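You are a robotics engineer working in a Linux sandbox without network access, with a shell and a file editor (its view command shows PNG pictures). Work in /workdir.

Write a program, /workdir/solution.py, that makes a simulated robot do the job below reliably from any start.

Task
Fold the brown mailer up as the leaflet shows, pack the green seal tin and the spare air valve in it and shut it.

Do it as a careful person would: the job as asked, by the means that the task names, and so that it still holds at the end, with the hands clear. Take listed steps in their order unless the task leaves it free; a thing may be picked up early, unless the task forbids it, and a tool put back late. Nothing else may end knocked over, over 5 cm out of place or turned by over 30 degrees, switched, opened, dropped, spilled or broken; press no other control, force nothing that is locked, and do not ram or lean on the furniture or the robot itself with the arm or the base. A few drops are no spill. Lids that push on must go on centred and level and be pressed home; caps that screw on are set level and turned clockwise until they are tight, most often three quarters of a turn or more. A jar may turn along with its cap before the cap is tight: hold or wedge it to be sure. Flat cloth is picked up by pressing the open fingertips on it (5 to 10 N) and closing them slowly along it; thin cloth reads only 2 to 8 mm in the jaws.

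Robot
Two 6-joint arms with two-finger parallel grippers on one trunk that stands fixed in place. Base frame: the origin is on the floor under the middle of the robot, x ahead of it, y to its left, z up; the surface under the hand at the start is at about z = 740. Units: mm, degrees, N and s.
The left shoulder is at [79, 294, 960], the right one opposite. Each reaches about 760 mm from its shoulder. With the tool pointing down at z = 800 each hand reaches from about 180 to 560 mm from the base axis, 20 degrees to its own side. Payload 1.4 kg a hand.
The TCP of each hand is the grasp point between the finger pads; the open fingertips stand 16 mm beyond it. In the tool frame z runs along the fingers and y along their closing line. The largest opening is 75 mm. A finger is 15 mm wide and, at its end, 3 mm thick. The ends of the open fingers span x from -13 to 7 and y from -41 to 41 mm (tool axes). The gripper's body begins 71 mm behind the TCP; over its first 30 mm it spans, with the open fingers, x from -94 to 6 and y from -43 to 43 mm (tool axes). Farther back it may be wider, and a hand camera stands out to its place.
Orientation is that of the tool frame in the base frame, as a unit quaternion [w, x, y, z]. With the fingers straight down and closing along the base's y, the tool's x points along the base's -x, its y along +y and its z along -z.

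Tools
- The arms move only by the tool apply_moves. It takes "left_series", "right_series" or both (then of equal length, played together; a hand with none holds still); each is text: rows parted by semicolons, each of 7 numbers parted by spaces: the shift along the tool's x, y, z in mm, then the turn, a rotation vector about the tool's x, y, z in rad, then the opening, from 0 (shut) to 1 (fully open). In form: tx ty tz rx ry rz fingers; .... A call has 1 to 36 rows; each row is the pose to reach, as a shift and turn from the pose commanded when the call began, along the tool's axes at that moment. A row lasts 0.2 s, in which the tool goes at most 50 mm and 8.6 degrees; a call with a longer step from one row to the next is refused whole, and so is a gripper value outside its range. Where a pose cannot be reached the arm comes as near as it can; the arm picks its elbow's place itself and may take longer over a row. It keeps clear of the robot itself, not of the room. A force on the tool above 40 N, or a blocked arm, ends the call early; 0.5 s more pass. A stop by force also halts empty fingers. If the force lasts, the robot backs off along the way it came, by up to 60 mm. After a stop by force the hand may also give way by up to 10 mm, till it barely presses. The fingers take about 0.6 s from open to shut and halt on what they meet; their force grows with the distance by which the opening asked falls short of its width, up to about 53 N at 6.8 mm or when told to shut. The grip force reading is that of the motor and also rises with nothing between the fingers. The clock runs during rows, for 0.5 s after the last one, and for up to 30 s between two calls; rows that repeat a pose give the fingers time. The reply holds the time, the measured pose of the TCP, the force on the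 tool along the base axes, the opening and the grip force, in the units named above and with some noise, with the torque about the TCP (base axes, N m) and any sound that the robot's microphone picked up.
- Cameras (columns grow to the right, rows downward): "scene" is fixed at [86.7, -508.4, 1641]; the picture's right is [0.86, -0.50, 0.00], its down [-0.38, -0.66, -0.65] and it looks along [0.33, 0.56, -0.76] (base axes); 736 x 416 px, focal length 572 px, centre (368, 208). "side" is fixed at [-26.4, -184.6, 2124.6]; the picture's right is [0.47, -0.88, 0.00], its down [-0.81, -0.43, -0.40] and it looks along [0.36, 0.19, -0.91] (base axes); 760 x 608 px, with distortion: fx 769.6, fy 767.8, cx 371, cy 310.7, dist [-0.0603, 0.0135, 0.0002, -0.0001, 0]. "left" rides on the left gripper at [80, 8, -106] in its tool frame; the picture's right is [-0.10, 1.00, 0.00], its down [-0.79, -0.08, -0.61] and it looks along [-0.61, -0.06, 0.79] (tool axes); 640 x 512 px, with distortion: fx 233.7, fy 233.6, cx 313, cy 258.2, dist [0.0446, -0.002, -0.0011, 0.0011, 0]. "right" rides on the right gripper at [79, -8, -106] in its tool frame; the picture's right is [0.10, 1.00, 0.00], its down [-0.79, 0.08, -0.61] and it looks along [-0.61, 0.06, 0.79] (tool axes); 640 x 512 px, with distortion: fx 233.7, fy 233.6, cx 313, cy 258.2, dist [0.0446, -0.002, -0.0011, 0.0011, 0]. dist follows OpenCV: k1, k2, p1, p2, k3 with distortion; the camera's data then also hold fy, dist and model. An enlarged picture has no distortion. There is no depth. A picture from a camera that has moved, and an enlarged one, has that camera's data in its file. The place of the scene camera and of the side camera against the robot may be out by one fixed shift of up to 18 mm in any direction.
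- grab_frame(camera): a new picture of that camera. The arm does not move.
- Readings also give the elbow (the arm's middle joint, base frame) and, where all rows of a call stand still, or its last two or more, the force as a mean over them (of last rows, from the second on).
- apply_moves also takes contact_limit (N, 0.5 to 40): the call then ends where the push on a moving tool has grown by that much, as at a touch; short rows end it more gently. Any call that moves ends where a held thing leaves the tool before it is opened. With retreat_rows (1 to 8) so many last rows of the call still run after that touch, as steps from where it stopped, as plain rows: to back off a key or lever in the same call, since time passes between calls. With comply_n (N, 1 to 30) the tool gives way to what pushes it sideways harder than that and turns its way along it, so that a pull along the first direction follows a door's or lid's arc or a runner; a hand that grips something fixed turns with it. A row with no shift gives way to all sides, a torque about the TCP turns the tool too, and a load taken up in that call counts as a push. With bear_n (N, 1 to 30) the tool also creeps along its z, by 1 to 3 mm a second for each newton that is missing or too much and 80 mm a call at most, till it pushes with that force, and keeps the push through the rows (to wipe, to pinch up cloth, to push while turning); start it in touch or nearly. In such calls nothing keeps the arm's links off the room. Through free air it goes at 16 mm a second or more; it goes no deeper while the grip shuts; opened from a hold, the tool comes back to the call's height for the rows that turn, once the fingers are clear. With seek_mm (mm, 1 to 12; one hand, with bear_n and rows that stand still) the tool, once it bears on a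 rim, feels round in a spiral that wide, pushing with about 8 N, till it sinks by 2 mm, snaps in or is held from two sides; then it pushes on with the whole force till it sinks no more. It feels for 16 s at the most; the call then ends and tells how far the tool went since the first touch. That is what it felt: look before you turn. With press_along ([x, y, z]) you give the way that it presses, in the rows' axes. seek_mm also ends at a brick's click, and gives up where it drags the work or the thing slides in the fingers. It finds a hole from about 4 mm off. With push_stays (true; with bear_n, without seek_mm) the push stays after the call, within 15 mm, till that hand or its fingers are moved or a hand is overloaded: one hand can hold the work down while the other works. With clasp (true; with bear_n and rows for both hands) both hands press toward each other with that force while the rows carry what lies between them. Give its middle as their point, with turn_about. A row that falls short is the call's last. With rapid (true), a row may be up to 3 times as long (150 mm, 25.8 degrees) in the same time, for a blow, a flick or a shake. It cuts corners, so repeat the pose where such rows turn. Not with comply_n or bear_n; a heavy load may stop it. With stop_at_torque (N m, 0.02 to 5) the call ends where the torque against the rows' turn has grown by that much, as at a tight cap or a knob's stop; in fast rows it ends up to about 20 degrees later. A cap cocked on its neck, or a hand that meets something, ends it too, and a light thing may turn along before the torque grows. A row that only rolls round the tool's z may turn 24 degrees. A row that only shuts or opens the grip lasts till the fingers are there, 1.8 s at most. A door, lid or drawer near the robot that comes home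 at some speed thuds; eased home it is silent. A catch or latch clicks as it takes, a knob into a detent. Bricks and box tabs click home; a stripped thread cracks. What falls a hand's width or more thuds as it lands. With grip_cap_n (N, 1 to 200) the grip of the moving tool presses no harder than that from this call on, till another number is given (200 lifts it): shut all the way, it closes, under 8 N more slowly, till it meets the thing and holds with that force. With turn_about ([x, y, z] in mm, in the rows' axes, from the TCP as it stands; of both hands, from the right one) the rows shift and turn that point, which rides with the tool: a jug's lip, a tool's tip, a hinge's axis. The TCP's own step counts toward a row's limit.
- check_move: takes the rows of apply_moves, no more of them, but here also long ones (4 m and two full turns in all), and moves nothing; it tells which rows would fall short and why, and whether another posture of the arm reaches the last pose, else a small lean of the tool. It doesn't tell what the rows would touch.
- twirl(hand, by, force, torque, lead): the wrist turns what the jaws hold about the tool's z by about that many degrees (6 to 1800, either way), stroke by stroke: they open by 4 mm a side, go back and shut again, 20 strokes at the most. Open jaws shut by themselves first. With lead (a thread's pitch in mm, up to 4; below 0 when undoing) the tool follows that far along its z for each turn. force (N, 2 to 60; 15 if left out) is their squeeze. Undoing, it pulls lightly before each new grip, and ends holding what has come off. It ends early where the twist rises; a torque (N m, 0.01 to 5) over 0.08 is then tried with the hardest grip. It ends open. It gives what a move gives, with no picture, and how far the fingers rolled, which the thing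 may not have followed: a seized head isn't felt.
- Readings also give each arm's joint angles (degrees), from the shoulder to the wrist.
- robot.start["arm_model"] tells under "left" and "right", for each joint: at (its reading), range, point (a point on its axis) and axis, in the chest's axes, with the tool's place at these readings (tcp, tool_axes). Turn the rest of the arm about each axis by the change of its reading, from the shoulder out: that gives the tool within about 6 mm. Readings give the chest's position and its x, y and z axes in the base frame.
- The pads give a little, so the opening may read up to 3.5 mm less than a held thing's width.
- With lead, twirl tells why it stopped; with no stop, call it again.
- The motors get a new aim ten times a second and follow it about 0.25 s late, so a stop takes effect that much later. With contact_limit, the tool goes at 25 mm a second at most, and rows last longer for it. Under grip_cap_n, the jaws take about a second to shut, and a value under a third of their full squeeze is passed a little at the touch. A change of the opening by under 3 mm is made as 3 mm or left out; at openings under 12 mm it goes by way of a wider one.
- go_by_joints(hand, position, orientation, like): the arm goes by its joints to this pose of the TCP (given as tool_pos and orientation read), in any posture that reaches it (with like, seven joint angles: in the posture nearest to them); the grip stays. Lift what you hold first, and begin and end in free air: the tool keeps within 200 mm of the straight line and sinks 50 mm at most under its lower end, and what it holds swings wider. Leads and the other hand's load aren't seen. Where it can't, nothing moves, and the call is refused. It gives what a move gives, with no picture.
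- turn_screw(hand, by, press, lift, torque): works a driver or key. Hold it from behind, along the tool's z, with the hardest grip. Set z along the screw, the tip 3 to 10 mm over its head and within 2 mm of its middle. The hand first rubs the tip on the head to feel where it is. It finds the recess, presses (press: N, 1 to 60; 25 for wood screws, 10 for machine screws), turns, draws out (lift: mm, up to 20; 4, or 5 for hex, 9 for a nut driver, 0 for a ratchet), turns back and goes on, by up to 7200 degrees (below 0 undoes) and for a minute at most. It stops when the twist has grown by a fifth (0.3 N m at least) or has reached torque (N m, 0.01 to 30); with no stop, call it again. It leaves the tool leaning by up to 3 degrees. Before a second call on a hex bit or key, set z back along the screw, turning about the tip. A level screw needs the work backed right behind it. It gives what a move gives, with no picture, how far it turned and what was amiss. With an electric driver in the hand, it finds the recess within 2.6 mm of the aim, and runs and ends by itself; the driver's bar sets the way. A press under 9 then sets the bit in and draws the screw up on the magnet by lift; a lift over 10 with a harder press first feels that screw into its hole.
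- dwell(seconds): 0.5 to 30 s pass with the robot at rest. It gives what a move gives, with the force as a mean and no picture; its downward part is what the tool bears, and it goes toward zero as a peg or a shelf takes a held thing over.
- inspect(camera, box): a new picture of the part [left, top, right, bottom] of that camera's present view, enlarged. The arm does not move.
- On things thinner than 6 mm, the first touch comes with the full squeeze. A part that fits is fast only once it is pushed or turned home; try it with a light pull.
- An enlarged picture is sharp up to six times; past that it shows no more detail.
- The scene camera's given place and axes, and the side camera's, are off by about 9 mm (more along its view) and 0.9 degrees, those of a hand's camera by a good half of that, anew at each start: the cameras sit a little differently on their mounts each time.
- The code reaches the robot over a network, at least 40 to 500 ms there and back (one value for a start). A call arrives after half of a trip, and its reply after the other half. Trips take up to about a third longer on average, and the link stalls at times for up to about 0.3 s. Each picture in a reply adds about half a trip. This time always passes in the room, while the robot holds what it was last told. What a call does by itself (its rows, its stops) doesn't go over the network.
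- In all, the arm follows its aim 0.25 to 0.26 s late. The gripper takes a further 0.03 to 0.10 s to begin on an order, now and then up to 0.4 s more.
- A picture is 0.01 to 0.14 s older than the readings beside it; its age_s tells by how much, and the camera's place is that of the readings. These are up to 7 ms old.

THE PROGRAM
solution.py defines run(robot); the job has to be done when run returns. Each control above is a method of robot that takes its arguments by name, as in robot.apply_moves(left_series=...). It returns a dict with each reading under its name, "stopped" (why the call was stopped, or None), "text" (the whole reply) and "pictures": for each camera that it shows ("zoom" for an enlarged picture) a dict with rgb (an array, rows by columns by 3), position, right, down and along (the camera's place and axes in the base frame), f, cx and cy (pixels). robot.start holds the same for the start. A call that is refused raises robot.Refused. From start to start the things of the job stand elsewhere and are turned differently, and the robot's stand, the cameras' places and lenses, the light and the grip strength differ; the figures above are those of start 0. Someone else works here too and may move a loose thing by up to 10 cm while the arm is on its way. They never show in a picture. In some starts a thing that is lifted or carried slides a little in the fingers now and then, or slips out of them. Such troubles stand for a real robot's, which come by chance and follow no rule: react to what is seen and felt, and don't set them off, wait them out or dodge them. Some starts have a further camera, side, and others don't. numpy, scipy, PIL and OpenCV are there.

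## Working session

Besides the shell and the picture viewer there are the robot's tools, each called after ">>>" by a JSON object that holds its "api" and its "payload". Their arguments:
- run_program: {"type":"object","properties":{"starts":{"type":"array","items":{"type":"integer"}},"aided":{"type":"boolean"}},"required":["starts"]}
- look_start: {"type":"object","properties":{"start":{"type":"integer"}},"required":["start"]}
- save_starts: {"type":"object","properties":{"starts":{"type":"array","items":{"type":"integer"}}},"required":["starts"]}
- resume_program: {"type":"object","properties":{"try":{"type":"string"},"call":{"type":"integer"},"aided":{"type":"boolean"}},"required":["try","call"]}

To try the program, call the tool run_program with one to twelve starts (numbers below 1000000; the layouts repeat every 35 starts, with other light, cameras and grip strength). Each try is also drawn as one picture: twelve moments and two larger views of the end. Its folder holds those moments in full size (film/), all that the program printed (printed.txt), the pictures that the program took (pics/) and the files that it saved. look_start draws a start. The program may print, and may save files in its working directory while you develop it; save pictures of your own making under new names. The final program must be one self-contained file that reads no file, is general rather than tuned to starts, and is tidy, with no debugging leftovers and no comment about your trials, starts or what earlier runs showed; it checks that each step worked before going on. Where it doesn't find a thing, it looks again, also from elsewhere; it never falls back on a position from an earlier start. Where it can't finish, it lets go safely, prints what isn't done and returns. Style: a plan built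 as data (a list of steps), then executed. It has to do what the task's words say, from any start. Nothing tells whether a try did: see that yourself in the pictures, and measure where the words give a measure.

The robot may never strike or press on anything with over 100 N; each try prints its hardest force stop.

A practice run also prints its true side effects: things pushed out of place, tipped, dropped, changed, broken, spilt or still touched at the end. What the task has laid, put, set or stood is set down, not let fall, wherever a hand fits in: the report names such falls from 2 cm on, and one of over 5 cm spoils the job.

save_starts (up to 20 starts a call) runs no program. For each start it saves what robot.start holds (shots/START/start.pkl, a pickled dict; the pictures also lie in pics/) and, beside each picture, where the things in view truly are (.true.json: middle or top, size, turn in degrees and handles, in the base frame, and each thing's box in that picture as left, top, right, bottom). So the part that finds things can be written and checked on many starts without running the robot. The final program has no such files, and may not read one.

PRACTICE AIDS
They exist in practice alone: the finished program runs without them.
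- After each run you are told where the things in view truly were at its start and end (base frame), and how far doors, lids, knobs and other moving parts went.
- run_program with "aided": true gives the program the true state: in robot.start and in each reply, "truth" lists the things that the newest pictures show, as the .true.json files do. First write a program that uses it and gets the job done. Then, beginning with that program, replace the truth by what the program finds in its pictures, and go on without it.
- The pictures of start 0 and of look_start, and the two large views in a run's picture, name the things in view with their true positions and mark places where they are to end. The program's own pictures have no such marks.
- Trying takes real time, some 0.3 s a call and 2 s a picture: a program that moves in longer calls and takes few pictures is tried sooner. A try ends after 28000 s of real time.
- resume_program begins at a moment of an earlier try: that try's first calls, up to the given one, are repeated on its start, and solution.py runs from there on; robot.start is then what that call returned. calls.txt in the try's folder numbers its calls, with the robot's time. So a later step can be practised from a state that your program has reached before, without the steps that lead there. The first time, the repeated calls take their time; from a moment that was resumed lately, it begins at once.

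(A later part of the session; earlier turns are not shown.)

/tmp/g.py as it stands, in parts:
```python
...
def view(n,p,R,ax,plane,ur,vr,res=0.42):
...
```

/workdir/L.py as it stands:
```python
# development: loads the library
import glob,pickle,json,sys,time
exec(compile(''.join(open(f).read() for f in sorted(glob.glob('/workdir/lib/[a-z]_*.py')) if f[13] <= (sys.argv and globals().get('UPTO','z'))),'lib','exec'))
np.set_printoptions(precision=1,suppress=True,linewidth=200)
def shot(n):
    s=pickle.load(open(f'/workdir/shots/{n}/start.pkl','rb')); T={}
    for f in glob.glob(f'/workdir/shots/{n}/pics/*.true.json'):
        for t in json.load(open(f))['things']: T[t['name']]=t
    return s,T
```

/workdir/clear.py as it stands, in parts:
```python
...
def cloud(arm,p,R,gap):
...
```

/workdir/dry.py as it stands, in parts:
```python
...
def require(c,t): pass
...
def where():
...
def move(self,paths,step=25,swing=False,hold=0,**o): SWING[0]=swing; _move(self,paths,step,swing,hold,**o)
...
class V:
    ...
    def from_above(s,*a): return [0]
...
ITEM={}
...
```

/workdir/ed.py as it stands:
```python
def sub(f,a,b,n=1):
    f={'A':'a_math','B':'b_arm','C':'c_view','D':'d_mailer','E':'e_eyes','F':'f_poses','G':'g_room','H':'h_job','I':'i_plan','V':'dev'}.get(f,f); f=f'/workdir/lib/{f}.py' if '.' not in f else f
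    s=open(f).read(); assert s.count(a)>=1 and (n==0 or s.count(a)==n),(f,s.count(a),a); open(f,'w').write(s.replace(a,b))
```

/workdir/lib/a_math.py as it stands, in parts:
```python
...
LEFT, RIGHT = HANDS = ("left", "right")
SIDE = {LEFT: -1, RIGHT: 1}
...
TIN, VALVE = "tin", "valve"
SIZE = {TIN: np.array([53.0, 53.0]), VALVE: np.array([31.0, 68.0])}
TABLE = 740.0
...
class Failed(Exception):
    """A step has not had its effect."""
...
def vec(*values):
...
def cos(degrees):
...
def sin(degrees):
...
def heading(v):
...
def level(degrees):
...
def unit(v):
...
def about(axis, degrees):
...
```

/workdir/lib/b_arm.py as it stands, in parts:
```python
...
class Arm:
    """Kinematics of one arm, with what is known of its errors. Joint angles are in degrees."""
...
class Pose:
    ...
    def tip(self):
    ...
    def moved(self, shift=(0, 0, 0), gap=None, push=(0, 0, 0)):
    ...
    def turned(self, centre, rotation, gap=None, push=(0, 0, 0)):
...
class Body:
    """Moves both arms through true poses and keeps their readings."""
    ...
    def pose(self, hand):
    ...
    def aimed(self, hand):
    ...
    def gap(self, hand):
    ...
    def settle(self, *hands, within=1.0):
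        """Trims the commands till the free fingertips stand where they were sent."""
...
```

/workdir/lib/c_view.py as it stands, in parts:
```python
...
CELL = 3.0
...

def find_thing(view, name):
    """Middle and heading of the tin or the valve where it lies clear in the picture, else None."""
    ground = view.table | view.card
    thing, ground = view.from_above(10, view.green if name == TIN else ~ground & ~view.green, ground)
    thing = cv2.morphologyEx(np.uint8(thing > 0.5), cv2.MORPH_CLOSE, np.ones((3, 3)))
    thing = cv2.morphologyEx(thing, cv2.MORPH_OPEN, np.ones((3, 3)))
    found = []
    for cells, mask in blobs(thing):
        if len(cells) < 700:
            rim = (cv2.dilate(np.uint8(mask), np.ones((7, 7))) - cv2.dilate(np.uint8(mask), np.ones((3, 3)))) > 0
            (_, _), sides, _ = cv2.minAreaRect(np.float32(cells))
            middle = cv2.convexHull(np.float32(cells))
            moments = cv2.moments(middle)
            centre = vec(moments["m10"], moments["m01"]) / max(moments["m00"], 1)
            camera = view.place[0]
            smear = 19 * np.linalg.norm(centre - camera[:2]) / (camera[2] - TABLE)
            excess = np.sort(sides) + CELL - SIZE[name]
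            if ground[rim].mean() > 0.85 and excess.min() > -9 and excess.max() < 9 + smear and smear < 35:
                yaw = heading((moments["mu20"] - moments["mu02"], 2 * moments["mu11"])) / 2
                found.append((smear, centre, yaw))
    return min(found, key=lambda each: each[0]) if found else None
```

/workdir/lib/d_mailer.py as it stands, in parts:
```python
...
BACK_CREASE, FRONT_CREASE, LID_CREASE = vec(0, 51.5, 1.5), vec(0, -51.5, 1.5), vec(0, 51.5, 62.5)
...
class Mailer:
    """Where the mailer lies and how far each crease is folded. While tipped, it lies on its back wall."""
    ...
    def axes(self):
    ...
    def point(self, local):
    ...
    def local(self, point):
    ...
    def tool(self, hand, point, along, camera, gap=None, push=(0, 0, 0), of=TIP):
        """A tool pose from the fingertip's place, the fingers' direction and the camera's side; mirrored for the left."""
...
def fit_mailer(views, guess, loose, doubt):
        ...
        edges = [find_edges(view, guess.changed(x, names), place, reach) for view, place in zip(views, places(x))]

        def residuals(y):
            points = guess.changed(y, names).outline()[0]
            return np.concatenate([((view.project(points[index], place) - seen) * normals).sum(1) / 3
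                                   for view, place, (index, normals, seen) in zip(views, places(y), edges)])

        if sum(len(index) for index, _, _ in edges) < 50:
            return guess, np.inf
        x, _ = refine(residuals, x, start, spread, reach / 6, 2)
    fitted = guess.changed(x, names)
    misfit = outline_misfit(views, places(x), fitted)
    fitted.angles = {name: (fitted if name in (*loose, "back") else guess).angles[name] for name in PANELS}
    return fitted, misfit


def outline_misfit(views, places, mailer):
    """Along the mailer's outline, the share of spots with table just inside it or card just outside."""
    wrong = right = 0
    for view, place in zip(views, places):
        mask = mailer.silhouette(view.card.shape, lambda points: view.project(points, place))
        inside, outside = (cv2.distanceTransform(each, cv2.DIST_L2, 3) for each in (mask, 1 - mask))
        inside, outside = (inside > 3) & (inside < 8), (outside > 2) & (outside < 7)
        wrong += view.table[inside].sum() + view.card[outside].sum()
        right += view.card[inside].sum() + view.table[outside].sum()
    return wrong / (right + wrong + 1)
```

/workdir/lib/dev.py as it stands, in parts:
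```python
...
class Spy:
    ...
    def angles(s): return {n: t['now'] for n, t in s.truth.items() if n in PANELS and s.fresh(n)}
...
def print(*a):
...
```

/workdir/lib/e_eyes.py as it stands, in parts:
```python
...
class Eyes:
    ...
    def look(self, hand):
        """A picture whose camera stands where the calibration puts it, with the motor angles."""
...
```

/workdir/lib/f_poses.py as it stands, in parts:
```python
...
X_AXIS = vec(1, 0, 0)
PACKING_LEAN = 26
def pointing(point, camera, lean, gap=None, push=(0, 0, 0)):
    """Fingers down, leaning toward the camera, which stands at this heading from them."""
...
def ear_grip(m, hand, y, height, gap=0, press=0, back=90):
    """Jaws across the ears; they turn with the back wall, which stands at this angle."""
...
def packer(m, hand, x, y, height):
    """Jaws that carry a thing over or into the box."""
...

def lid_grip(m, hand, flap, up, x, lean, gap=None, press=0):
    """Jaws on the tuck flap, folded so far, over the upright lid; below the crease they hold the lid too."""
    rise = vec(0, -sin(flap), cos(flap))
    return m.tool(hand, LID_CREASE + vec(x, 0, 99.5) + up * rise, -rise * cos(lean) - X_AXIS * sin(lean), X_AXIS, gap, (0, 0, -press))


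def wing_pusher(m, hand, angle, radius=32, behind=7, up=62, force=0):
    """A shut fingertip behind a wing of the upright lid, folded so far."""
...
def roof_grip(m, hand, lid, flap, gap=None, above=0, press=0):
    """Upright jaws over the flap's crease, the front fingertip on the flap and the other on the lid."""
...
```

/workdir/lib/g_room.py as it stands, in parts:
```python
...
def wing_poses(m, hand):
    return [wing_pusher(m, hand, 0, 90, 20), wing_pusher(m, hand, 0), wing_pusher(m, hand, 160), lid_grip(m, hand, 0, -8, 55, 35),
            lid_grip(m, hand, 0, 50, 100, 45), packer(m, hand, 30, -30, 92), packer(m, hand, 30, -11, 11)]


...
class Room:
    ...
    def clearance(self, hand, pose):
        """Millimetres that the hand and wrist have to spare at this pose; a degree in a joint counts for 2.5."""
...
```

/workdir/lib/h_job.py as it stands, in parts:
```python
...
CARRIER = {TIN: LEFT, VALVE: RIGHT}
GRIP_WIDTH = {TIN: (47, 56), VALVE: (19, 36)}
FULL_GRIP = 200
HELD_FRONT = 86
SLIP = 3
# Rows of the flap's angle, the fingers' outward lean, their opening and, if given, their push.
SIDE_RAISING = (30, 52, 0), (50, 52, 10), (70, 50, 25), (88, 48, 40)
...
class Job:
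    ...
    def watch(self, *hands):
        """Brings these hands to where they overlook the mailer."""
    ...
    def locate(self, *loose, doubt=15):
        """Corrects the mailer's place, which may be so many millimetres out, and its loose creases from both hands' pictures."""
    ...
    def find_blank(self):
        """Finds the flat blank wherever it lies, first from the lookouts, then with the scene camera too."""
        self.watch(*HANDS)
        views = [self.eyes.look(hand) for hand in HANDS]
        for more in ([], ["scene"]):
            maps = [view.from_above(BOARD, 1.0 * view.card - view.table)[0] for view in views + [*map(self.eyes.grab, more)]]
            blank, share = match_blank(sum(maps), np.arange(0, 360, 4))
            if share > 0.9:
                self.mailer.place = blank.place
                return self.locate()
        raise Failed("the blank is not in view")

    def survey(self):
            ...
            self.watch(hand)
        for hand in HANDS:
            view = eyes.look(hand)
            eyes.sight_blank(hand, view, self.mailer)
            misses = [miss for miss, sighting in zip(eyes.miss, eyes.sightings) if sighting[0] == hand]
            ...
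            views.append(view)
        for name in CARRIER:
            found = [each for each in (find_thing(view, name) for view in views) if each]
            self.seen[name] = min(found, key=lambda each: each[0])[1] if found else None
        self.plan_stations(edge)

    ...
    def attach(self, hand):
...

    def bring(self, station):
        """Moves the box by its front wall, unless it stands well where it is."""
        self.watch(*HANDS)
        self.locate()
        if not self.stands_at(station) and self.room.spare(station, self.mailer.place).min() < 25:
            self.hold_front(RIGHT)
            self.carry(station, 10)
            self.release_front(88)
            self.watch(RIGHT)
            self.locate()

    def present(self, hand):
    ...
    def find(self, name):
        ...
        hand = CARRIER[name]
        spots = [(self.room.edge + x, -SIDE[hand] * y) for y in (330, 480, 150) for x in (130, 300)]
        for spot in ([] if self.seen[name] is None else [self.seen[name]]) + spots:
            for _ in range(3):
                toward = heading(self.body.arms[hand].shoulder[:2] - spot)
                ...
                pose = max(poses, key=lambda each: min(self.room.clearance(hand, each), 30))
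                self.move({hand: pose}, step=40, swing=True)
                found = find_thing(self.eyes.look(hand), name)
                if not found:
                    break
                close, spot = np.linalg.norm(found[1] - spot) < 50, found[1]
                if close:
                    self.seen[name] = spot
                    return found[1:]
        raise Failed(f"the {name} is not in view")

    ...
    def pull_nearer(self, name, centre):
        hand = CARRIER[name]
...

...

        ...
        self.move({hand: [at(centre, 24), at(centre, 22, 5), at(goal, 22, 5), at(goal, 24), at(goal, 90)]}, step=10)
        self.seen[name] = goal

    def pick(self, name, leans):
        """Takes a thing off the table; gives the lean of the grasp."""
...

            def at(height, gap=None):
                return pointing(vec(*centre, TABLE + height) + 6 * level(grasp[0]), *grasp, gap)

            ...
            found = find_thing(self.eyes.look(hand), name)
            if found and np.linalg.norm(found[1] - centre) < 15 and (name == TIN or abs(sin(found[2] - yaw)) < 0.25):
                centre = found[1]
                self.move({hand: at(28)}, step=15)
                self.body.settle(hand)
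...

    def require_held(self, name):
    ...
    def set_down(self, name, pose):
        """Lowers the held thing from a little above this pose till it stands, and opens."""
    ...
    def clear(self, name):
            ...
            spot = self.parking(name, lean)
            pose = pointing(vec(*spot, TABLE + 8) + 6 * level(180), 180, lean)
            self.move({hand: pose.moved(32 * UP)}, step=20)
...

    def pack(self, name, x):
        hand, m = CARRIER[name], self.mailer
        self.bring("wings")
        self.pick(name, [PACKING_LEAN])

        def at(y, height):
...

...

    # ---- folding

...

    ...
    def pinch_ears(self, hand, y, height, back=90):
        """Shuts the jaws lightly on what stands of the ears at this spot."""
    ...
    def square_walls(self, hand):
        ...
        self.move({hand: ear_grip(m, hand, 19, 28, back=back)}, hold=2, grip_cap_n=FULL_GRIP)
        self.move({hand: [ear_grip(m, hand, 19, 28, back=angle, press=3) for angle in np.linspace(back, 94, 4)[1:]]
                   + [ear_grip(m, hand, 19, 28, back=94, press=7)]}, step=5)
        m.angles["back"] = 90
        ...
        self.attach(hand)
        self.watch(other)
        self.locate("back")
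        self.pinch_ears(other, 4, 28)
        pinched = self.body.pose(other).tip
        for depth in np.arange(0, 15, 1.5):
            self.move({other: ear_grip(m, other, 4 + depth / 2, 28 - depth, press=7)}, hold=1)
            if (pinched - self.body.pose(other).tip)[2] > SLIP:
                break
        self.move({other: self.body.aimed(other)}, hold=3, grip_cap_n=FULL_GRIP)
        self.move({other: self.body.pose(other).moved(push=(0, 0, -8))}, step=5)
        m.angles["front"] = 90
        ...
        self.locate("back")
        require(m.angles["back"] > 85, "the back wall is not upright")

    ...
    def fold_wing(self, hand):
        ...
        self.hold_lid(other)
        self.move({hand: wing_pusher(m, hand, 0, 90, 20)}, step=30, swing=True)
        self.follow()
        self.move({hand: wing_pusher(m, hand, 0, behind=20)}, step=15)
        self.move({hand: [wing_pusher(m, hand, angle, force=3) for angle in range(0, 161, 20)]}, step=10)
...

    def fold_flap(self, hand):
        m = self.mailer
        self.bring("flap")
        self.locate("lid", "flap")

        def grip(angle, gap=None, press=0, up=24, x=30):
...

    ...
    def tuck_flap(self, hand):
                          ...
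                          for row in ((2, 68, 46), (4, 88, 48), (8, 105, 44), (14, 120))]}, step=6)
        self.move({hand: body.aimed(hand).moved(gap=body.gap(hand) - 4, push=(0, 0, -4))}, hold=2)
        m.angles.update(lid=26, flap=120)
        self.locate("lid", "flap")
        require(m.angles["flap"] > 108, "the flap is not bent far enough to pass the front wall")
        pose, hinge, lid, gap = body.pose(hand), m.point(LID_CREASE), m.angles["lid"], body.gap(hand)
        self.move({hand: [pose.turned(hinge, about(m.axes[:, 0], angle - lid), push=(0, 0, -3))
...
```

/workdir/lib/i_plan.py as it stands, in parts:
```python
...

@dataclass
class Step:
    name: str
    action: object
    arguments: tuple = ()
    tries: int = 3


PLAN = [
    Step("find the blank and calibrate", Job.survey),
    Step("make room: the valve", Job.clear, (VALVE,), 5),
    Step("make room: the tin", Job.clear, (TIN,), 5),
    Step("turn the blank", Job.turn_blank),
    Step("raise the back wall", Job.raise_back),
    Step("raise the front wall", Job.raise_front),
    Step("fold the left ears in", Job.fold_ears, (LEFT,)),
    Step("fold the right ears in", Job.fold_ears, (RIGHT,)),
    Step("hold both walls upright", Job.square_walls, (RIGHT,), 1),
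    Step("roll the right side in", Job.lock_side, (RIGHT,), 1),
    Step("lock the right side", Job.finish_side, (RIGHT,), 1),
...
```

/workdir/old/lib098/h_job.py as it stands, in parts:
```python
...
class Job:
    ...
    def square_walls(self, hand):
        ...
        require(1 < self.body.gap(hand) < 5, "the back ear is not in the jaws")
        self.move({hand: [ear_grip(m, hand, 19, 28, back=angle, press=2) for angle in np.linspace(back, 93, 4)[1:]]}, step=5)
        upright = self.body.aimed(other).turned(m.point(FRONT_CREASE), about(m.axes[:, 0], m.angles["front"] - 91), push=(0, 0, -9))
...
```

```bash
cd /workdir && cat > /tmp/e.py <<'EOF'
from ed import sub
# squaring
sub('H','''np.linspace(back, 94, 4)[1:]]
                   + [ear_grip(m, hand, 19, 28, back=94, press=7)]}, step=5)''','''np.linspace(back, 93, 4)[1:]]}, step=5)''')
sub('H','''        self.watch(other)
        self.locate("back")
        self.pinch_ears(other, 4, 28)
''','''        self.watch(other)
        for _ in range(3):
            self.locate("back")
            short = 88.5 - m.angles["back"]
            if abs(short) < 1.3:
                break
            self.move({hand: self.body.aimed(hand).turned(m.point(BACK_CREASE), about(m.axes[:, 0], short), push=(0, 0, -3))}, step=5)
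            self.attach(hand)
        self.pinch_ears(other, 4, 28)
''')
sub('H','''[2] > SLIP:''','''[2] > 2:''')
sub('H','''SLIP = 3
''','')
sub('H','''require(m.angles["back"] > 85, "the back wall is not upright")''','''require(m.angles["back"] > 84, "the back wall is not upright")''')
# few edges
sub('D','''            return guess, np.inf
''','''            break
''')
sub('D','''    wrong = right = 0
''','''    wrong, right = 5, 0
''')
sub('D','''return wrong / (right + wrong + 1)''','''return wrong / (right + wrong)''')
# wing
sub('H','''wing_pusher(m, hand, 0, 90, 20)}, step=30''','''wing_pusher(m, hand, 0, 90, 28)}, step=30''')
sub('H','''wing_pusher(m, hand, 0, behind=20)''','''wing_pusher(m, hand, 0, behind=28)''')
sub('G','''wing_pusher(m, hand, 0, 90, 20)''','''wing_pusher(m, hand, 0, 90, 28)''')
# tuck
sub('H','''        self.watch(*HANDS)
        self.locate("lid", "flap")
        lid, flap = m.angles["lid"], m.angles["flap"]
''','''        m.angles.update(lid=min(m.angles["lid"], 20), flap=min(m.angles["flap"], 60))
        self.bring("flap", "lid", "flap")
        lid, flap = m.angles["lid"], m.angles["flap"]
''')
sub('H','''        self.move({hand: body.aimed(hand).moved(gap=body.gap(hand) - 4, push=(0, 0, -4))}, hold=2)
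        m.angles.update(lid=26, flap=120)
        self.locate("lid", "flap")
        require(m.angles["flap"] > 108, "the flap is not bent far enough to pass the front wall")
''','''        m.angles.update(lid=24, flap=115)
        for _ in range(4):
            self.move({hand: body.aimed(hand).moved(gap=body.gap(hand) - 4, push=(0, 0, -4))}, hold=2)
            self.locate("lid", "flap")
            if m.angles["flap"] > 111:
                break
            self.move({hand: roof_grip(m, hand, m.angles["lid"], 122, press=5)}, step=4)
        else:
            raise Failed("the flap does not bend far enough to pass the front wall")
''')
sub('H','''    def bring(self, station):
        """Moves the box by its front wall, unless it stands well where it is."""
        self.watch(*HANDS)
        self.locate()
''','''    def bring(self, station, *loose):
        """Moves the box by its front wall, unless it stands well where it is."""
        self.watch(*HANDS)
        self.locate(*loose)
''')
sub('H','''            self.watch(RIGHT)
            self.locate()
''','''            self.watch(RIGHT)
            self.locate(*loose)
''')
sub('H','''        self.bring("wings")
        self.locate("lid")
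''','''        self.bring("wings", "lid")
''')
sub('H','''        self.bring("flap")
        self.locate("lid", "flap")
''','''        self.bring("flap", "lid", "flap")
''')
# finding
sub('C','''def find_thing(view, name):
    """Middle and heading of the tin or the valve where it lies clear in the picture, else None."""
    ground = view.table | view.card
    thing, ground = view.from_above(10, view.green if name == TIN else ~ground & ~view.green, ground)
''','''@dataclass
class Sighting:
    """A thing in a picture, whole or cut off by its rim. The smear is how far its height shifts its outline."""
    centre: np.ndarray
    yaw: float
    whole: bool
    smear: float
    outline: np.ndarray

    @staticmethod
    def best(sightings):
        return min(filter(None, sightings), key=lambda each: (not each.whole, each.smear), default=None)


def find_thing(view, name):
    """The best sighting of the tin or the valve in this picture; None if there is none."""
    ground = view.table | view.card
    thing, ground, shown = view.from_above(10, view.green if name == TIN else ~ground & ~view.green, ground, view.light >= 0)
''')
sub('C','''            middle = cv2.convexHull(np.float32(cells))
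            moments = cv2.moments(middle)
''','''            moments = cv2.moments(cv2.convexHull(np.float32(cells)))
''')
sub('C','''            excess = np.sort(sides) + CELL - SIZE[name]
            if ground[rim].mean() > 0.85 and excess.min() > -9 and excess.max() < 9 + smear and smear < 35:
                yaw = heading((moments["mu20"] - moments["mu02"], 2 * moments["mu11"])) / 2
                found.append((smear, centre, yaw))
    return min(found, key=lambda each: each[0]) if found else None
''','''            excess, whole = np.sort(sides) + CELL - SIZE[name], shown[rim].mean() > 0.9
            if ground[rim].sum() > 0.85 * shown[rim].sum() and (excess.min() > -9 or not whole) and excess.max() < 9 + smear < 44:
                yaw = heading((moments["mu20"] - moments["mu02"], 2 * moments["mu11"])) / 2
                found.append(Sighting(centre, yaw, whole, smear, cells))
    return Sighting.best(found)
''')
sub('H','''            found = [each for each in (find_thing(view, name) for view in views) if each]
            self.seen[name] = min(found, key=lambda each: each[0])[1] if found else None
''','''            found = Sighting.best(find_thing(view, name) for view in views)
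            self.seen[name] = [found.centre] if found else []
''')
sub('H','''        spots = [(self.room.edge + x, -SIDE[hand] * y) for y in (330, 480, 150) for x in (130, 300)]
        for spot in ([] if self.seen[name] is None else [self.seen[name]]) + spots:
''','''        spots = [(self.room.edge + x, -SIDE[hand] * y) for y in (300, 170, 450) for x in (80, 200, 330)]
        for spot in self.seen[name] + spots:
''')
sub('H','''                self.move({hand: pose}, step=40, swing=True)
                found = find_thing(self.eyes.look(hand), name)
                if not found:
                    break
                close, spot = np.linalg.norm(found[1] - spot) < 50, found[1]
                if close:
                    self.seen[name] = spot
                    return found[1:]
''','''                if self.room.clearance(hand, pose) < 0:
                    break
                self.move({hand: pose}, step=40, swing=True)
                found = find_thing(self.eyes.look(hand), name)
                if not found:
                    break
                close, spot = np.linalg.norm(found.centre - spot) < 50, found.centre
                if close and found.whole:
                    self.seen[name] = [spot]
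                    return found.centre, found.yaw
''')
sub('H','''        self.seen[name] = goal
''','''        self.seen[name] = [goal]
''')
sub('H','''            self.seen[name] = spot
''','''            self.seen[name] = [spot]
''')
sub('H','''vec(*centre, TABLE + height) + 6 * level(grasp[0]), *grasp, gap)''','''vec(*centre, TABLE + height) + GRIP_OFFSET[name] * level(grasp[0]), *grasp, gap)''')
sub('H','''            if found and np.linalg.norm(found[1] - centre) < 15 and (name == TIN or abs(sin(found[2] - yaw)) < 0.25):
                centre = found[1]
''','''            if found and found.whole and np.linalg.norm(found.centre - centre) < 15 and (name == TIN or abs(sin(found.yaw - yaw)) < 0.25):
                centre = found.centre
''')
sub('H','''pointing(vec(*spot, TABLE + 8) + 6 * level(180), 180, lean)''','''pointing(vec(*spot, TABLE + 8) + GRIP_OFFSET[name] * level(180), 180, lean)''')
sub('H','''FULL_GRIP = 200
''','''GRIP_OFFSET = {TIN: 6, VALVE: 9}
FULL_GRIP = 200
''')
# packing
import re
s=open('lib/h_job.py').read()
a=s.index('    def pack(self, name, x):'); b=s.index('    # ---- folding')
s=s[:a]+'''    def look_into_box(self, name):
        """The outline of a thing that lies in the box, in the mailer's frame; None if it isn't there."""
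        hand, m = CARRIER[name], self.mailer
        self.move({hand: [over_box(m, hand, 20, -45, 135, 75), over_box(m, hand, -20, -18, 125, 75)]}, step=30, swing=True)
        found = find_thing(self.eyes.look(hand), name)
        if found and found.whole and (abs(m.local(vec(*found.centre, TABLE))) < (85, 50, 1)).all():
            return m.local(np.c_[found.outline, np.full(len(found.outline), TABLE)])

    def put_in(self, name, x):
        hand, m = CARRIER[name], self.mailer
        self.watch(hand)
        self.pick(name, [PACKING_LEAN])

        def at(y, height):
            return packer(m, hand, x, y, height)

        aside = 140 * unit((self.body.pose(hand).tip - at(-30, 0).tip) * (1, 1, 0))
        self.move({hand: at(-30, 40).moved(1.15 * aside)}, step=20)
        self.seen[name].insert(0, self.body.pose(hand).tip[:2])
        self.locate()
        self.require_held(name)
        self.move({hand: [at(-30, 90).moved(aside), at(-25, 90), at(-6, 84), at(-4, 30)]}, step=20)
        self.body.settle(hand)
        self.set_down(name, at(-4, 11))
        self.move({hand: [at(-6, 50), at(-40, 120)]}, step=15)

    def pack(self, name, x):
        """Lays a thing in the box, and sees that it leaves room for the tuck flap."""
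        hand, m = CARRIER[name], self.mailer
        self.bring("wings")
        if self.look_into_box(name) is None:
            self.put_in(name, x)
        for _ in range(3):
            outline = self.look_into_box(name)
            require(outline is not None, f"the {name} is not in the box")
            (x, y, _), short = outline.mean(0), -37 - outline[:, 1].min()
            if short < 5:
                return self.watch(hand)
            stroke = [(max(y, -30) + way, height, press) for way, height, press in ((0, 80, 0), (0, 26, 0), (0, 21, 4), (short, 21, 4), (short, 80, 0))]
            self.move({hand: [over_box(m, hand, SIDE[hand] * x, y, height, 0, press) for y, height, press in stroke]}, step=10)
        raise Failed(f"the {name} lies too near the front wall")

'''+s[b:]
open('lib/h_job.py','w').write(s)
sub('F','''def lid_grip(''','''def over_box(m, hand, x, y, height, gap, press=0):
    """Nearly upright fingers over or in the open box; the camera looks down into it."""
    return m.tool(hand, (x, y, height), (-sin(12), 0, -cos(12)), X_AXIS, gap, (0, 0, -press))


def lid_grip(''')
sub('G','''packer(m, hand, 30, -30, 92), packer(m, hand, 30, -11, 11)]''','''packer(m, hand, 30, -30, 92), packer(m, hand, 30, -4, 11), over_box(m, hand, -20, -18, 125, 75)]''')
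EOF
PYTHONPATH=. python3 /tmp/e.py; cat dry.py | head -70
```

```text
# development: plays the plan kinematically and reports tight clearances.  usage: dry.py first last layouts...
exec(open('/workdir/L.py').read())
import inspect
from clear import cloud, cKDTree
import os; ONLY=os.environ.get('ONLY','').split()
first,last=int(sys.argv[1]),int(sys.argv[2])
SRC=''.join(open(f).read() for f in sorted(glob.glob('/workdir/lib/[a-z]_*.py'))).split('\n')
def require(c,t): pass
def panel_cloud(name):
    o=np.array(PANELS[name][3],np.float32); g=np.stack(np.meshgrid(np.arange(o[:,0].min(),o[:,0].max()+.1,3),np.arange(o[:,1].min(),o[:,1].max()+.1,3)),-1).reshape(-1,2)
    g=g[[cv2.pointPolygonTest(o,(float(a),float(b)),False)>=0 for a,b in g]]; g=np.r_[g,o,RIMS[name][0,:,:2]]
    return np.c_[g,np.zeros(len(g))]
TREE={n:cKDTree(panel_cloud(n)) for n in PANELS}
def frames(m):
    F={None:(m.axes,m.point((0,0,1.5)))}; angles={**m.angles,'base':m.angles['back']*m.tipped}
    for name,(parent,hinge,axis,_) in PANELS.items():
        (R,p),hinge,fold=F[parent],vec(*hinge,0),about((*axis,0),angles[name]); F[name]=R@fold,p+R@(hinge-fold@hinge)
    return F
def panel_gap(P,only=None):
    best=(1e9,None,0)
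    for name,(R,p) in frames(J.mailer).items():
        if name is None or (only and name not in only): continue
        d=TREE[name].query((P-p)@R,distance_upper_bound=30)[0]-1.5; i=d.argmin()
        if d[i]<best[0]: best=(d[i],name,i)
    return best
def leaf_gap(P): return Room(None,0,*ROOMS[n][1:]).leaflet_gap(P).min()
def setreply(b,h):
    arm=b.arms[h]; p,R=arm.forward(arm.aim); x,y,z,w=Rotation.from_matrix(R).as_quat()
    b.reply[h+'_tool_pos']=p; b.reply[h+'_orientation']=[w,x,y,z]; b.reply[h+'_finger_gap']=max(8,75*arm.opening); b.reply['stopped']=None
def flatcloud(arm,q,opening):
    c=cloud(arm,*arm.true_pose(q),5*round(15*opening)); return np.concatenate(list(c.values())),np.concatenate([[k]*len(v) for k,v in c.items()])
def where():
    return [f for f in inspect.stack() if isinstance(f.frame.f_locals.get('self'),Job) and f.filename=='lib']
def play(self,sent,options):
    n=len(next(iter(sent.values()))); worst={}; M=J.mailer; fr=where(); fn=fr[0].function
    def note(k,v,lim,txt):
        if v<lim and v<worst.get(k,(1e9,))[0]: worst[k]=(v,txt)
    still={h:flatcloud(a,a.aim,a.opening) for h,a in self.arms.items() if h not in sent}
    for i in sorted(set(range(n-1,-1,-2))):
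        C=dict(still)
        for h,row in sent.items():
            _,op,q,lead,push=row[i]; C[h]=P,K=flatcloud(self.arms[h],q,op)
            sl=np.minimum(q-JOINT_LOW,JOINT_HIGH-q); note(h[0]+'J',sl.min(),3,f'J{sl.argmin()+1} row {i}/{n}')
            m=K!='finger'; j=P[m,2].argmin(); note(h[0]+'table',P[m,2][j]-TABLE,12,K[m][j]); note(h[0]+'tipz',P[~m,2].min()-TABLE,-3,'')
            low=(P[:,2]<930)&(K!='fore')
            if low.any(): note(h[0]+'trunk',P[low,0].min()-150,15,'')
            note(h[0]+'leaf',leaf_gap(P),25,'')
            if M is not None and J.holder and J.holder[0]==h and not J.locked and i==n-1 and fn not in ("carry","crease_side"):
                d,name,j=panel_gap(P,(h+" outer",h+" inner")); note(h[0]+"flap",d,10,f"{K[j]}-{name}")
            if M is None or (J.holder and J.holder[0]==h) or fn in ('carry',): continue
            if SWING[0]:
                d,name,j=panel_gap(P); note(h[0]+'swing',d,12,f'{K[j]}-{name} row {i}/{n}')
            elif i==n-1:
                d,name,j=panel_gap(P[m]); note(h[0]+'panel',d,6,f'{K[m][j]}-{name}')
            if M.angles['back']>45 and M.angles['lid']<10 and not M.tipped and fn not in ('hold_lid','fold_wing','fold_flap','tuck_flap'):
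                d,name,j=panel_gap(P,('lid','flap','left wing','right wing')); note(h[0]+'lid',d,8,f'{K[j]}-{name} row {i}/{n}')
        d,j=cKDTree(C['left'][0]).query(C['right'][0],distance_upper_bound=60); k=d.argmin()
        if d[k]<60: note('hands',d[k],25,f"{C['left'][1][j[k]]}-{C['right'][1][k]} row {i}/{n}")
    for h,row in sent.items():
        arm=self.arms[h]; arm.command,arm.opening,arm.aim,arm.lead,arm.push=row[-1]; setreply(self,h)
    ROWS[0]+=n+3; L=fr[0].frame.f_locals
    if fn=='stroke_blank' and '35) for' in SRC[fr[0].lineno-1] and not SWING[0]:
        mid=L['middle']+.9*L['shift']; M.place[2]=wrap(M.place[2]+.85*L['angle']*(len(sent)==2)); M.place[:2]=(mid-M.axes@BLANK_MIDDLE)[:2]
    if fn=='pry_front_edge': M.angles['back']=5
    if fn=='click_side' and 'squeeze' in L: self.clicks+=1
    if ONLY: worst={k:v for k,v in worst.items() if any(o in k for o in ONLY)}
    if worst: print('  ',STEP[0],'<'.join(f'{f.function}:{f.lineno}' for f in fr[:2]),'; '.join(f'{k} {v:.0f} {t}' for k,(v,t) in worst.items()))
Body.play=play; _move=Body.move; SWING=[0]; STEP=[0]
def move(self,paths,step=25,swing=False,hold=0,**o): SWING[0]=swing; _move(self,paths,step,swing,hold,**o)
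Body.move=move
```

```bash
cd /workdir && cat > /tmp/e.py <<'EOF'
from ed import sub
sub('H','''        self.bring("flap", "lid", "flap")
        lid, flap = m.angles["lid"], m.angles["flap"]
''','''        self.watch(*HANDS)
        self.locate("lid", "flap")
        lid, flap = m.angles["lid"], m.angles["flap"]
''')
EOF
PYTHONPATH=. python3 /tmp/e.py; sed -n 71,200p dry.py
```

```text
def jump(self,h,pose):
    arm=self.arms[h]; arm.aim=arm.motors(pose.p,pose.R); setreply(self,h); self.resync(h)
Body.jump=jump; Body.wait=lambda s,t: ROWS.__setitem__(0,ROWS[0]+5*t)
class V:
    card=table=0
    def from_above(s,*a): return [0]
Eyes.look=Eyes.grab=lambda s,h:V(); Eyes.find_mount=Eyes.sight_blank=lambda *a:True; Eyes.miss=[]
def locate(self,*loose,**k):
    self.follow()
    if self.holder: self.attach(self.holder[0])
Job.locate=locate
def match_blank(e,y): return (J.mailer or Mailer([*T['brown mailer']['centre'][:2],T['brown mailer']['yaw']])),1
real_table=find_table
def find_table(v): return EDGE
ROOMS=pickle.load(open('/workdir/rooms.pkl','rb'))
for n,v in {2:(500,126,5),8:(435,130,-9),11:(489,229,15),18:(538,102,-1),12:(557,233,3),20:(473,226,9),21:(552,233,6),34:(491,192,0),0:(602,177,14),22:(660,330,0),23:(504,220,-6),29:(620,130,0),32:(680,240,0),25:(660,268,-3),26:(620,130,15),4:(480,230,0)}.items(): ROOMS[n]=(0,vec(*v[:2],TABLE),v[2])
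def find_leaflet(v,e): return ROOMS[n][1:]
ITEM={}
def find_thing(v,name):
    fr=where()[0]
    if fr.function=='find' and J.seen.get(name) is not None: ITEM[name]=J.seen[name],(ITEM[name][1] if np.linalg.norm(J.seen[name]-ITEM[name][0])<1 else 0)
    return (0,*ITEM[name])
class Fake: Refused=Failed
_np_sort=np.sort
for n in map(int,sys.argv[3:]):
    s,T=shot(n); Fake.start=s; ROWS=[0]; LEAF=T.get('leaflet'); EDGE=_edge=None
    EDGE=real_table([View(s['pictures'][c]) for c in ('scene','left','right')])
    for name,k in ((TIN,'green seal tin'),(VALVE,'spare air valve')): ITEM[name]=(vec(*T[k]['centre'][:2]),T[k]['yaw']) if k in T else (vec(400,-450),0)
    print('layout',n,'edge',EDGE,ITEM,ROOMS[n][1:])
    J=Job(Fake); J.body.reply=dict(s); J.eyes.sightings=[]
    for i,st in enumerate(PLAN[:last]):
        STEP[0]=i
        if i<first: 
            import io,contextlib
            with contextlib.redirect_stdout(io.StringIO()): st.action(J,*st.arguments)
        else: st.action(J,*st.arguments)
    print('   time',round(ROWS[0]*0.2))
```

```bash
cd /workdir && python3 - <<'EOF'
s=open('dry.py').read()
a=s.index('def find_thing(v,name):'); b=s.index('class Fake')
s=s[:a]+'''PACKED=set()
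def find_thing(v,name):
    fr=where()[0]
    if fr.function=='look_into_box':
        if (n,name) not in PACKED: PACKED.add((n,name)); return None
        c=J.mailer.point(vec(SIDE[CARRIER[name]]*30,-20 if (n,name,2) not in PACKED else 0,0))[:2]; PACKED.add((n,name,2))
        return Sighting(c,0,True,0,c+26*vec((1,0),(-1,0),(0,1),(0,-1)))
    if fr.function=='find' and J.seen.get(name): ITEM[name]=J.seen[name][0],(ITEM[name][1] if np.linalg.norm(J.seen[name][0]-ITEM[name][0])<1 else 0)
    return Sighting(*ITEM[name],True,0,None)
Body.force=lambda s,h: vec(0,0,15)
'''+s[b:]
open('dry.py','w').write(s)
EOF
python3 dry.py 13 20 8 12 2>&1 | cut -c1-170
```

```text
layout 8 edge 150.0 {'tin': (array([231., 227.]), -59.0), 'valve': (array([ 278., -334.]), -161.0)} (array([435., 130., 740.]), -9)
   13 look_into_box:1350<pack:1377 rswing 2 carriage-flap row 10/11; rlid 2 carriage-flap row 10/11
   13 watch:1031<put_in:1357 rswing -0 carriage-flap row 0/9; rlid -0 carriage-flap row 0/9
   13 put_in:1368<pack:1378 rlid -1 carriage-lid row 14/15; rpanel -1 carriage-lid
   13 set_down:1305<put_in:1370 rlid -1 carriage-lid row 4/5; rpanel -1 carriage-lid
   13 set_down:1306<put_in:1370 rlid -1 body-lid row 0/3; rpanel -1 body-lid
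   13 put_in:1371<pack:1378 rlid -0 carriage-lid row 0/9
   13 look_into_box:1350<pack:1380 rswing 2 carriage-flap row 16/17; rlid 2 carriage-flap row 16/17
   13 pack:1386 rlid -0 j5-flap row 12/21
   13 look_into_box:1350<pack:1380 rswing 2 carriage-flap row 4/5; rlid 2 carriage-flap row 4/5
   13 watch:1031<pack:1384 rswing -0 carriage-flap row 0/9; rlid -0 carriage-flap row 0/9
   14 look_into_box:1350<pack:1377 lswing -1 carriage-flap row 4/9; llid -1 carriage-flap row 4/9
   14 watch:1031<put_in:1357 lswing -1 finger-flap row 0/7; llid -1 finger-flap row 0/7
   14 put_in:1364<pack:1378 lpanel 5 body-left wing; llid 5 body-left wing row 5/6
   14 put_in:1368<pack:1378 llid -1 carriage-lid row 13/14; lpanel -1 carriage-lid
   14 set_down:1305<put_in:1370 llid -1 carriage-lid row 4/5; lpanel -1 carriage-lid
   14 set_down:1306<put_in:1370 llid -1 body-lid row 0/3; lpanel -1 body-lid
   14 put_in:1371<pack:1378 llid -0 carriage-lid row 0/9
   14 look_into_box:1350<pack:1380 lswing 2 carriage-flap row 16/17; llid 2 carriage-flap row 16/17
   14 pack:1386 llid -1 j5-flap row 12/21
   14 look_into_box:1350<pack:1380 lswing 2 carriage-flap row 4/5; llid 2 carriage-flap row 4/5
   14 watch:1031<pack:1384 lswing -1 finger-flap row 0/7; llid -1 finger-flap row 0/7
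   15 hold_lid:1684<fold_wing:1693 lpanel 5 carriage-flap
   15 hold_lid:1686<fold_wing:1693 lpanel 5 carriage-flap
   15 hold_lid:1688<fold_wing:1693 lpanel 5 carriage-flap
   15 fold_wing:1697 rpanel -0 carriage-right wing
   15 fold_wing:1702 lpanel 5 carriage-flap
   15 fold_wing:1703 lpanel 5 carriage-flap
   16 hold_lid:1684<fold_wing:1693 rpanel 5 carriage-flap
   16 hold_lid:1686<fold_wing:1693 rpanel 5 carriage-flap
   16 hold_lid:1688<fold_wing:1693 rpanel 5 carriage-flap
   16 fold_wing:1697 lpanel -0 carriage-left wing
   16 fold_wing:1702 rpanel 5 carriage-flap
   16 fold_wing:1703 rpanel 5 carriage-flap
   17 hold_front:1169<bring:1146 rlid 2 carriage-right wing row 4/5; rpanel 2 carriage-right wing
   17 hold_front:1171<bring:1146 rlid 8 body-right wing row 0/3
   17 release_front:1186<bring:1148 rpanel 5 carriage-right wing; rlid 5 carriage-right wing row 1/2
   17 release_front:1187<bring:1148 rlid 3 carriage-right wing row 0/5
   18 tuck_flap:1740 rswing 10 finger-flap row 7/12
   18 tuck_flap:1743 rpanel -0 carriage-flap
   18 tuck_flap:1757 rpanel -1 carriage-lid
   time 640
layout 12 edge 234.0 {'tin': (array([412., 335.]), -68.0), 'valve': (array([ 388., -264.]), -17.0)} (array([557., 233., 740.]), 3)
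   13 look_into_box:1350<pack:1377 rswing 2 carriage-flap row 9/10; rlid 2 carriage-flap row 9/10
   13 watch:1031<put_in:1357 rswing 0 carriage-flap row 1/8; rlid 0 carriage-flap row 1/8
   13 put_in:1368<pack:1378 rlid -1 carriage-lid row 14/15; rpanel -1 carriage-lid
   13 set_down:1305<put_in:1370 rlid -1 body-lid row 1/4; rpanel -1 body-lid
   13 set_down:1306<put_in:1370 rlid -1 body-lid row 0/3; rpanel -1 body-lid
   13 put_in:1371<pack:1378 rlid -0 carriage-lid row 0/9
   13 look_into_box:1350<pack:1380 rswing 2 carriage-flap row 16/17; rlid 2 carriage-flap row 16/17
   13 pack:1386 rlid -1 j5-flap row 14/21
   13 look_into_box:1350<pack:1380 rswing 2 carriage-flap row 4/5; rlid 2 carriage-flap row 4/5
   13 watch:1031<pack:1384 rswing 0 carriage-flap row 1/8; rlid 0 carriage-flap row 1/8
   14 look_into_box:1350<pack:1377 lswing 2 carriage-flap row 8/9; llid 2 carriage-flap row 8/9
   14 watch:1031<put_in:1357 lswing -1 carriage-flap row 0/7; llid -1 carriage-flap row 0/7
   14 put_in:1368<pack:1378 llid -1 carriage-lid row 13/14; lpanel -1 carriage-lid
   14 set_down:1305<put_in:1370 llid -1 carriage-lid row 3/4; lpanel -1 carriage-lid
   14 set_down:1306<put_in:1370 llid -1 body-lid row 0/3; lpanel -1 body-lid
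   14 put_in:1371<pack:1378 llid -0 carriage-lid row 0/9
   14 look_into_box:1350<pack:1380 lswing 2 carriage-flap row 16/17; llid 2 carriage-flap row 16/17
   14 pack:1386 llid -1 j5-flap row 16/21
   14 look_into_box:1350<pack:1380 lswing 2 carriage-flap row 4/5; llid 2 carriage-flap row 4/5
   14 watch:1031<pack:1384 lswing -1 carriage-flap row 0/7; llid -1 carriage-flap row 0/7
   15 hold_lid:1684<fold_wing:1693 lpanel 5 carriage-flap
   15 hold_lid:1686<fold_wing:1693 lpanel 5 carriage-flap
   15 hold_lid:1688<fold_wing:1693 lpanel 5 carriage-flap
   15 fold_wing:1697 rpanel -0 carriage-right wing
   15 fold_wing:1702 lpanel 5 carriage-flap
   15 fold_wing:1703 lpanel 5 carriage-flap
   16 hold_lid:1684<fold_wing:1693 rpanel 5 carriage-flap
   16 hold_lid:1686<fold_wing:1693 rpanel 5 carriage-flap
   16 hold_lid:1688<fold_wing:1693 rpanel 5 carriage-flap
   16 fold_wing:1697 lpanel -0 carriage-left wing
   16 fold_wing:1702 rpanel 5 carriage-flap
   16 fold_wing:1703 rpanel 5 carriage-flap
   17 hold_front:1169<bring:1146 rlid 2 carriage-right wing row 4/5; rpanel 2 carriage-right wing
   17 hold_front:1171<bring:1146 rlid 8 body-right wing row 0/3
   17 release_front:1186<bring:1148 rpanel 5 carriage-right wing; rlid 5 carriage-right wing row 1/2
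   17 release_front:1187<bring:1148 rlid 3 carriage-right wing row 0/5
   18 tuck_flap:1740 rswing 10 finger-flap row 7/12
   18 tuck_flap:1743 rpanel -0 carriage-flap
   18 tuck_flap:1757 rpanel -1 carriage-lid
   time 626
```

```bash
cd /workdir && cat > /tmp/a.py <<'EOF'
exec(open('/workdir/L.py').read())
from clear import cloud
m=Mailer((415,-5,-89)); arm=Arm(RIGHT)
p=packer(m,RIGHT,30,-11,11)
for g in (0,30,60,75):
  c=cloud(arm,p.p,p.R,g)
  print(g,{k:(((v-p.p)@p.R).min(0).round().astype(int).tolist(),((v-p.p)@p.R).max(0).round().astype(int).tolist()) for k,v in c.items() if k in('finger','carriage','body')})
def gaps(p,g):
    P=np.concatenate(list(cloud(arm,p.p,p.R,g).values())); L=m.local(P)
    lid=50-L[(L[:,2]<222)&(abs(L[:,0])<135)][:,1].max()
    low=L[L[:,2]<64]; fr=low[:,1].min()+50 if len(low) else 99
    return round(lid),round(fr)
for lean in (22,26,30,34,38):
    PACKING_LEAN=lean; print(lean,[(y,gaps(packer(m,RIGHT,30,y,11),60)) for y in (-11,-4,3)])
for tilt in (0,10,20):
  for g in (0,75):
    print(tilt,g,[(y,h,gaps(m.tool(RIGHT,(-20,y,h),about(X_AXIS,tilt)@(-sin(12),0,-cos(12)),X_AXIS),g)) for y,h in ((-18,125),(-30,21),(-8,21))])
EOF
python3 /tmp/a.py
```

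```text
0 {'finger': ([-100, -20, -47], [7, 20, 16]), 'carriage': ([-100, -35, -60], [7, 35, -48]), 'body': ([-100, -43, -85], [6, 43, -60])}
30 {'finger': ([-100, -35, -47], [7, 35, 16]), 'carriage': ([-100, -50, -60], [7, 50, -48]), 'body': ([-100, -43, -85], [6, 43, -60])}
60 {'finger': ([-100, -50, -47], [7, 50, 16]), 'carriage': ([-100, -65, -60], [7, 65, -48]), 'body': ([-100, -43, -85], [6, 43, -60])}
75 {'finger': ([-100, -58, -47], [7, 58, 16]), 'carriage': ([-100, -73, -60], [7, 72, -48]), 'body': ([-100, -43, -85], [6, 43, -60])}
22 [(-11, (-7, 9)), (-4, (-14, 16)), (3, (-21, 23))]
26 [(-11, (-1, 4)), (-4, (-8, 11)), (3, (-15, 18))]
30 [(-11, (7, 0)), (-4, (0, 7)), (3, (-7, 14))]
34 [(-11, (14, -113)), (-4, (7, -106)), (3, (0, -99))]
38 [(-11, (21, -124)), (-4, (14, -117)), (3, (7, -110))]
0 0 [(-18, 125, (25, 99)), (-30, 21, (-2, 6)), (-8, 21, (-25, 28))]
0 75 [(-18, 125, (-5, 99)), (-30, 21, (-2, -31)), (-8, 21, (-25, -9))]
10 0 [(-18, 125, (38, 99)), (-30, 21, (34, -3)), (-8, 21, (10, 19))]
10 75 [(-18, 125, (7, 99)), (-30, 21, (19, -44)), (-8, 21, (-3, -22))]
20 0 [(-18, 125, (53, 99)), (-30, 21, (65, -14)), (-8, 21, (43, 8))]
20 75 [(-18, 125, (21, 99)), (-30, 21, (33, -73)), (-8, 21, (11, -51))]
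```

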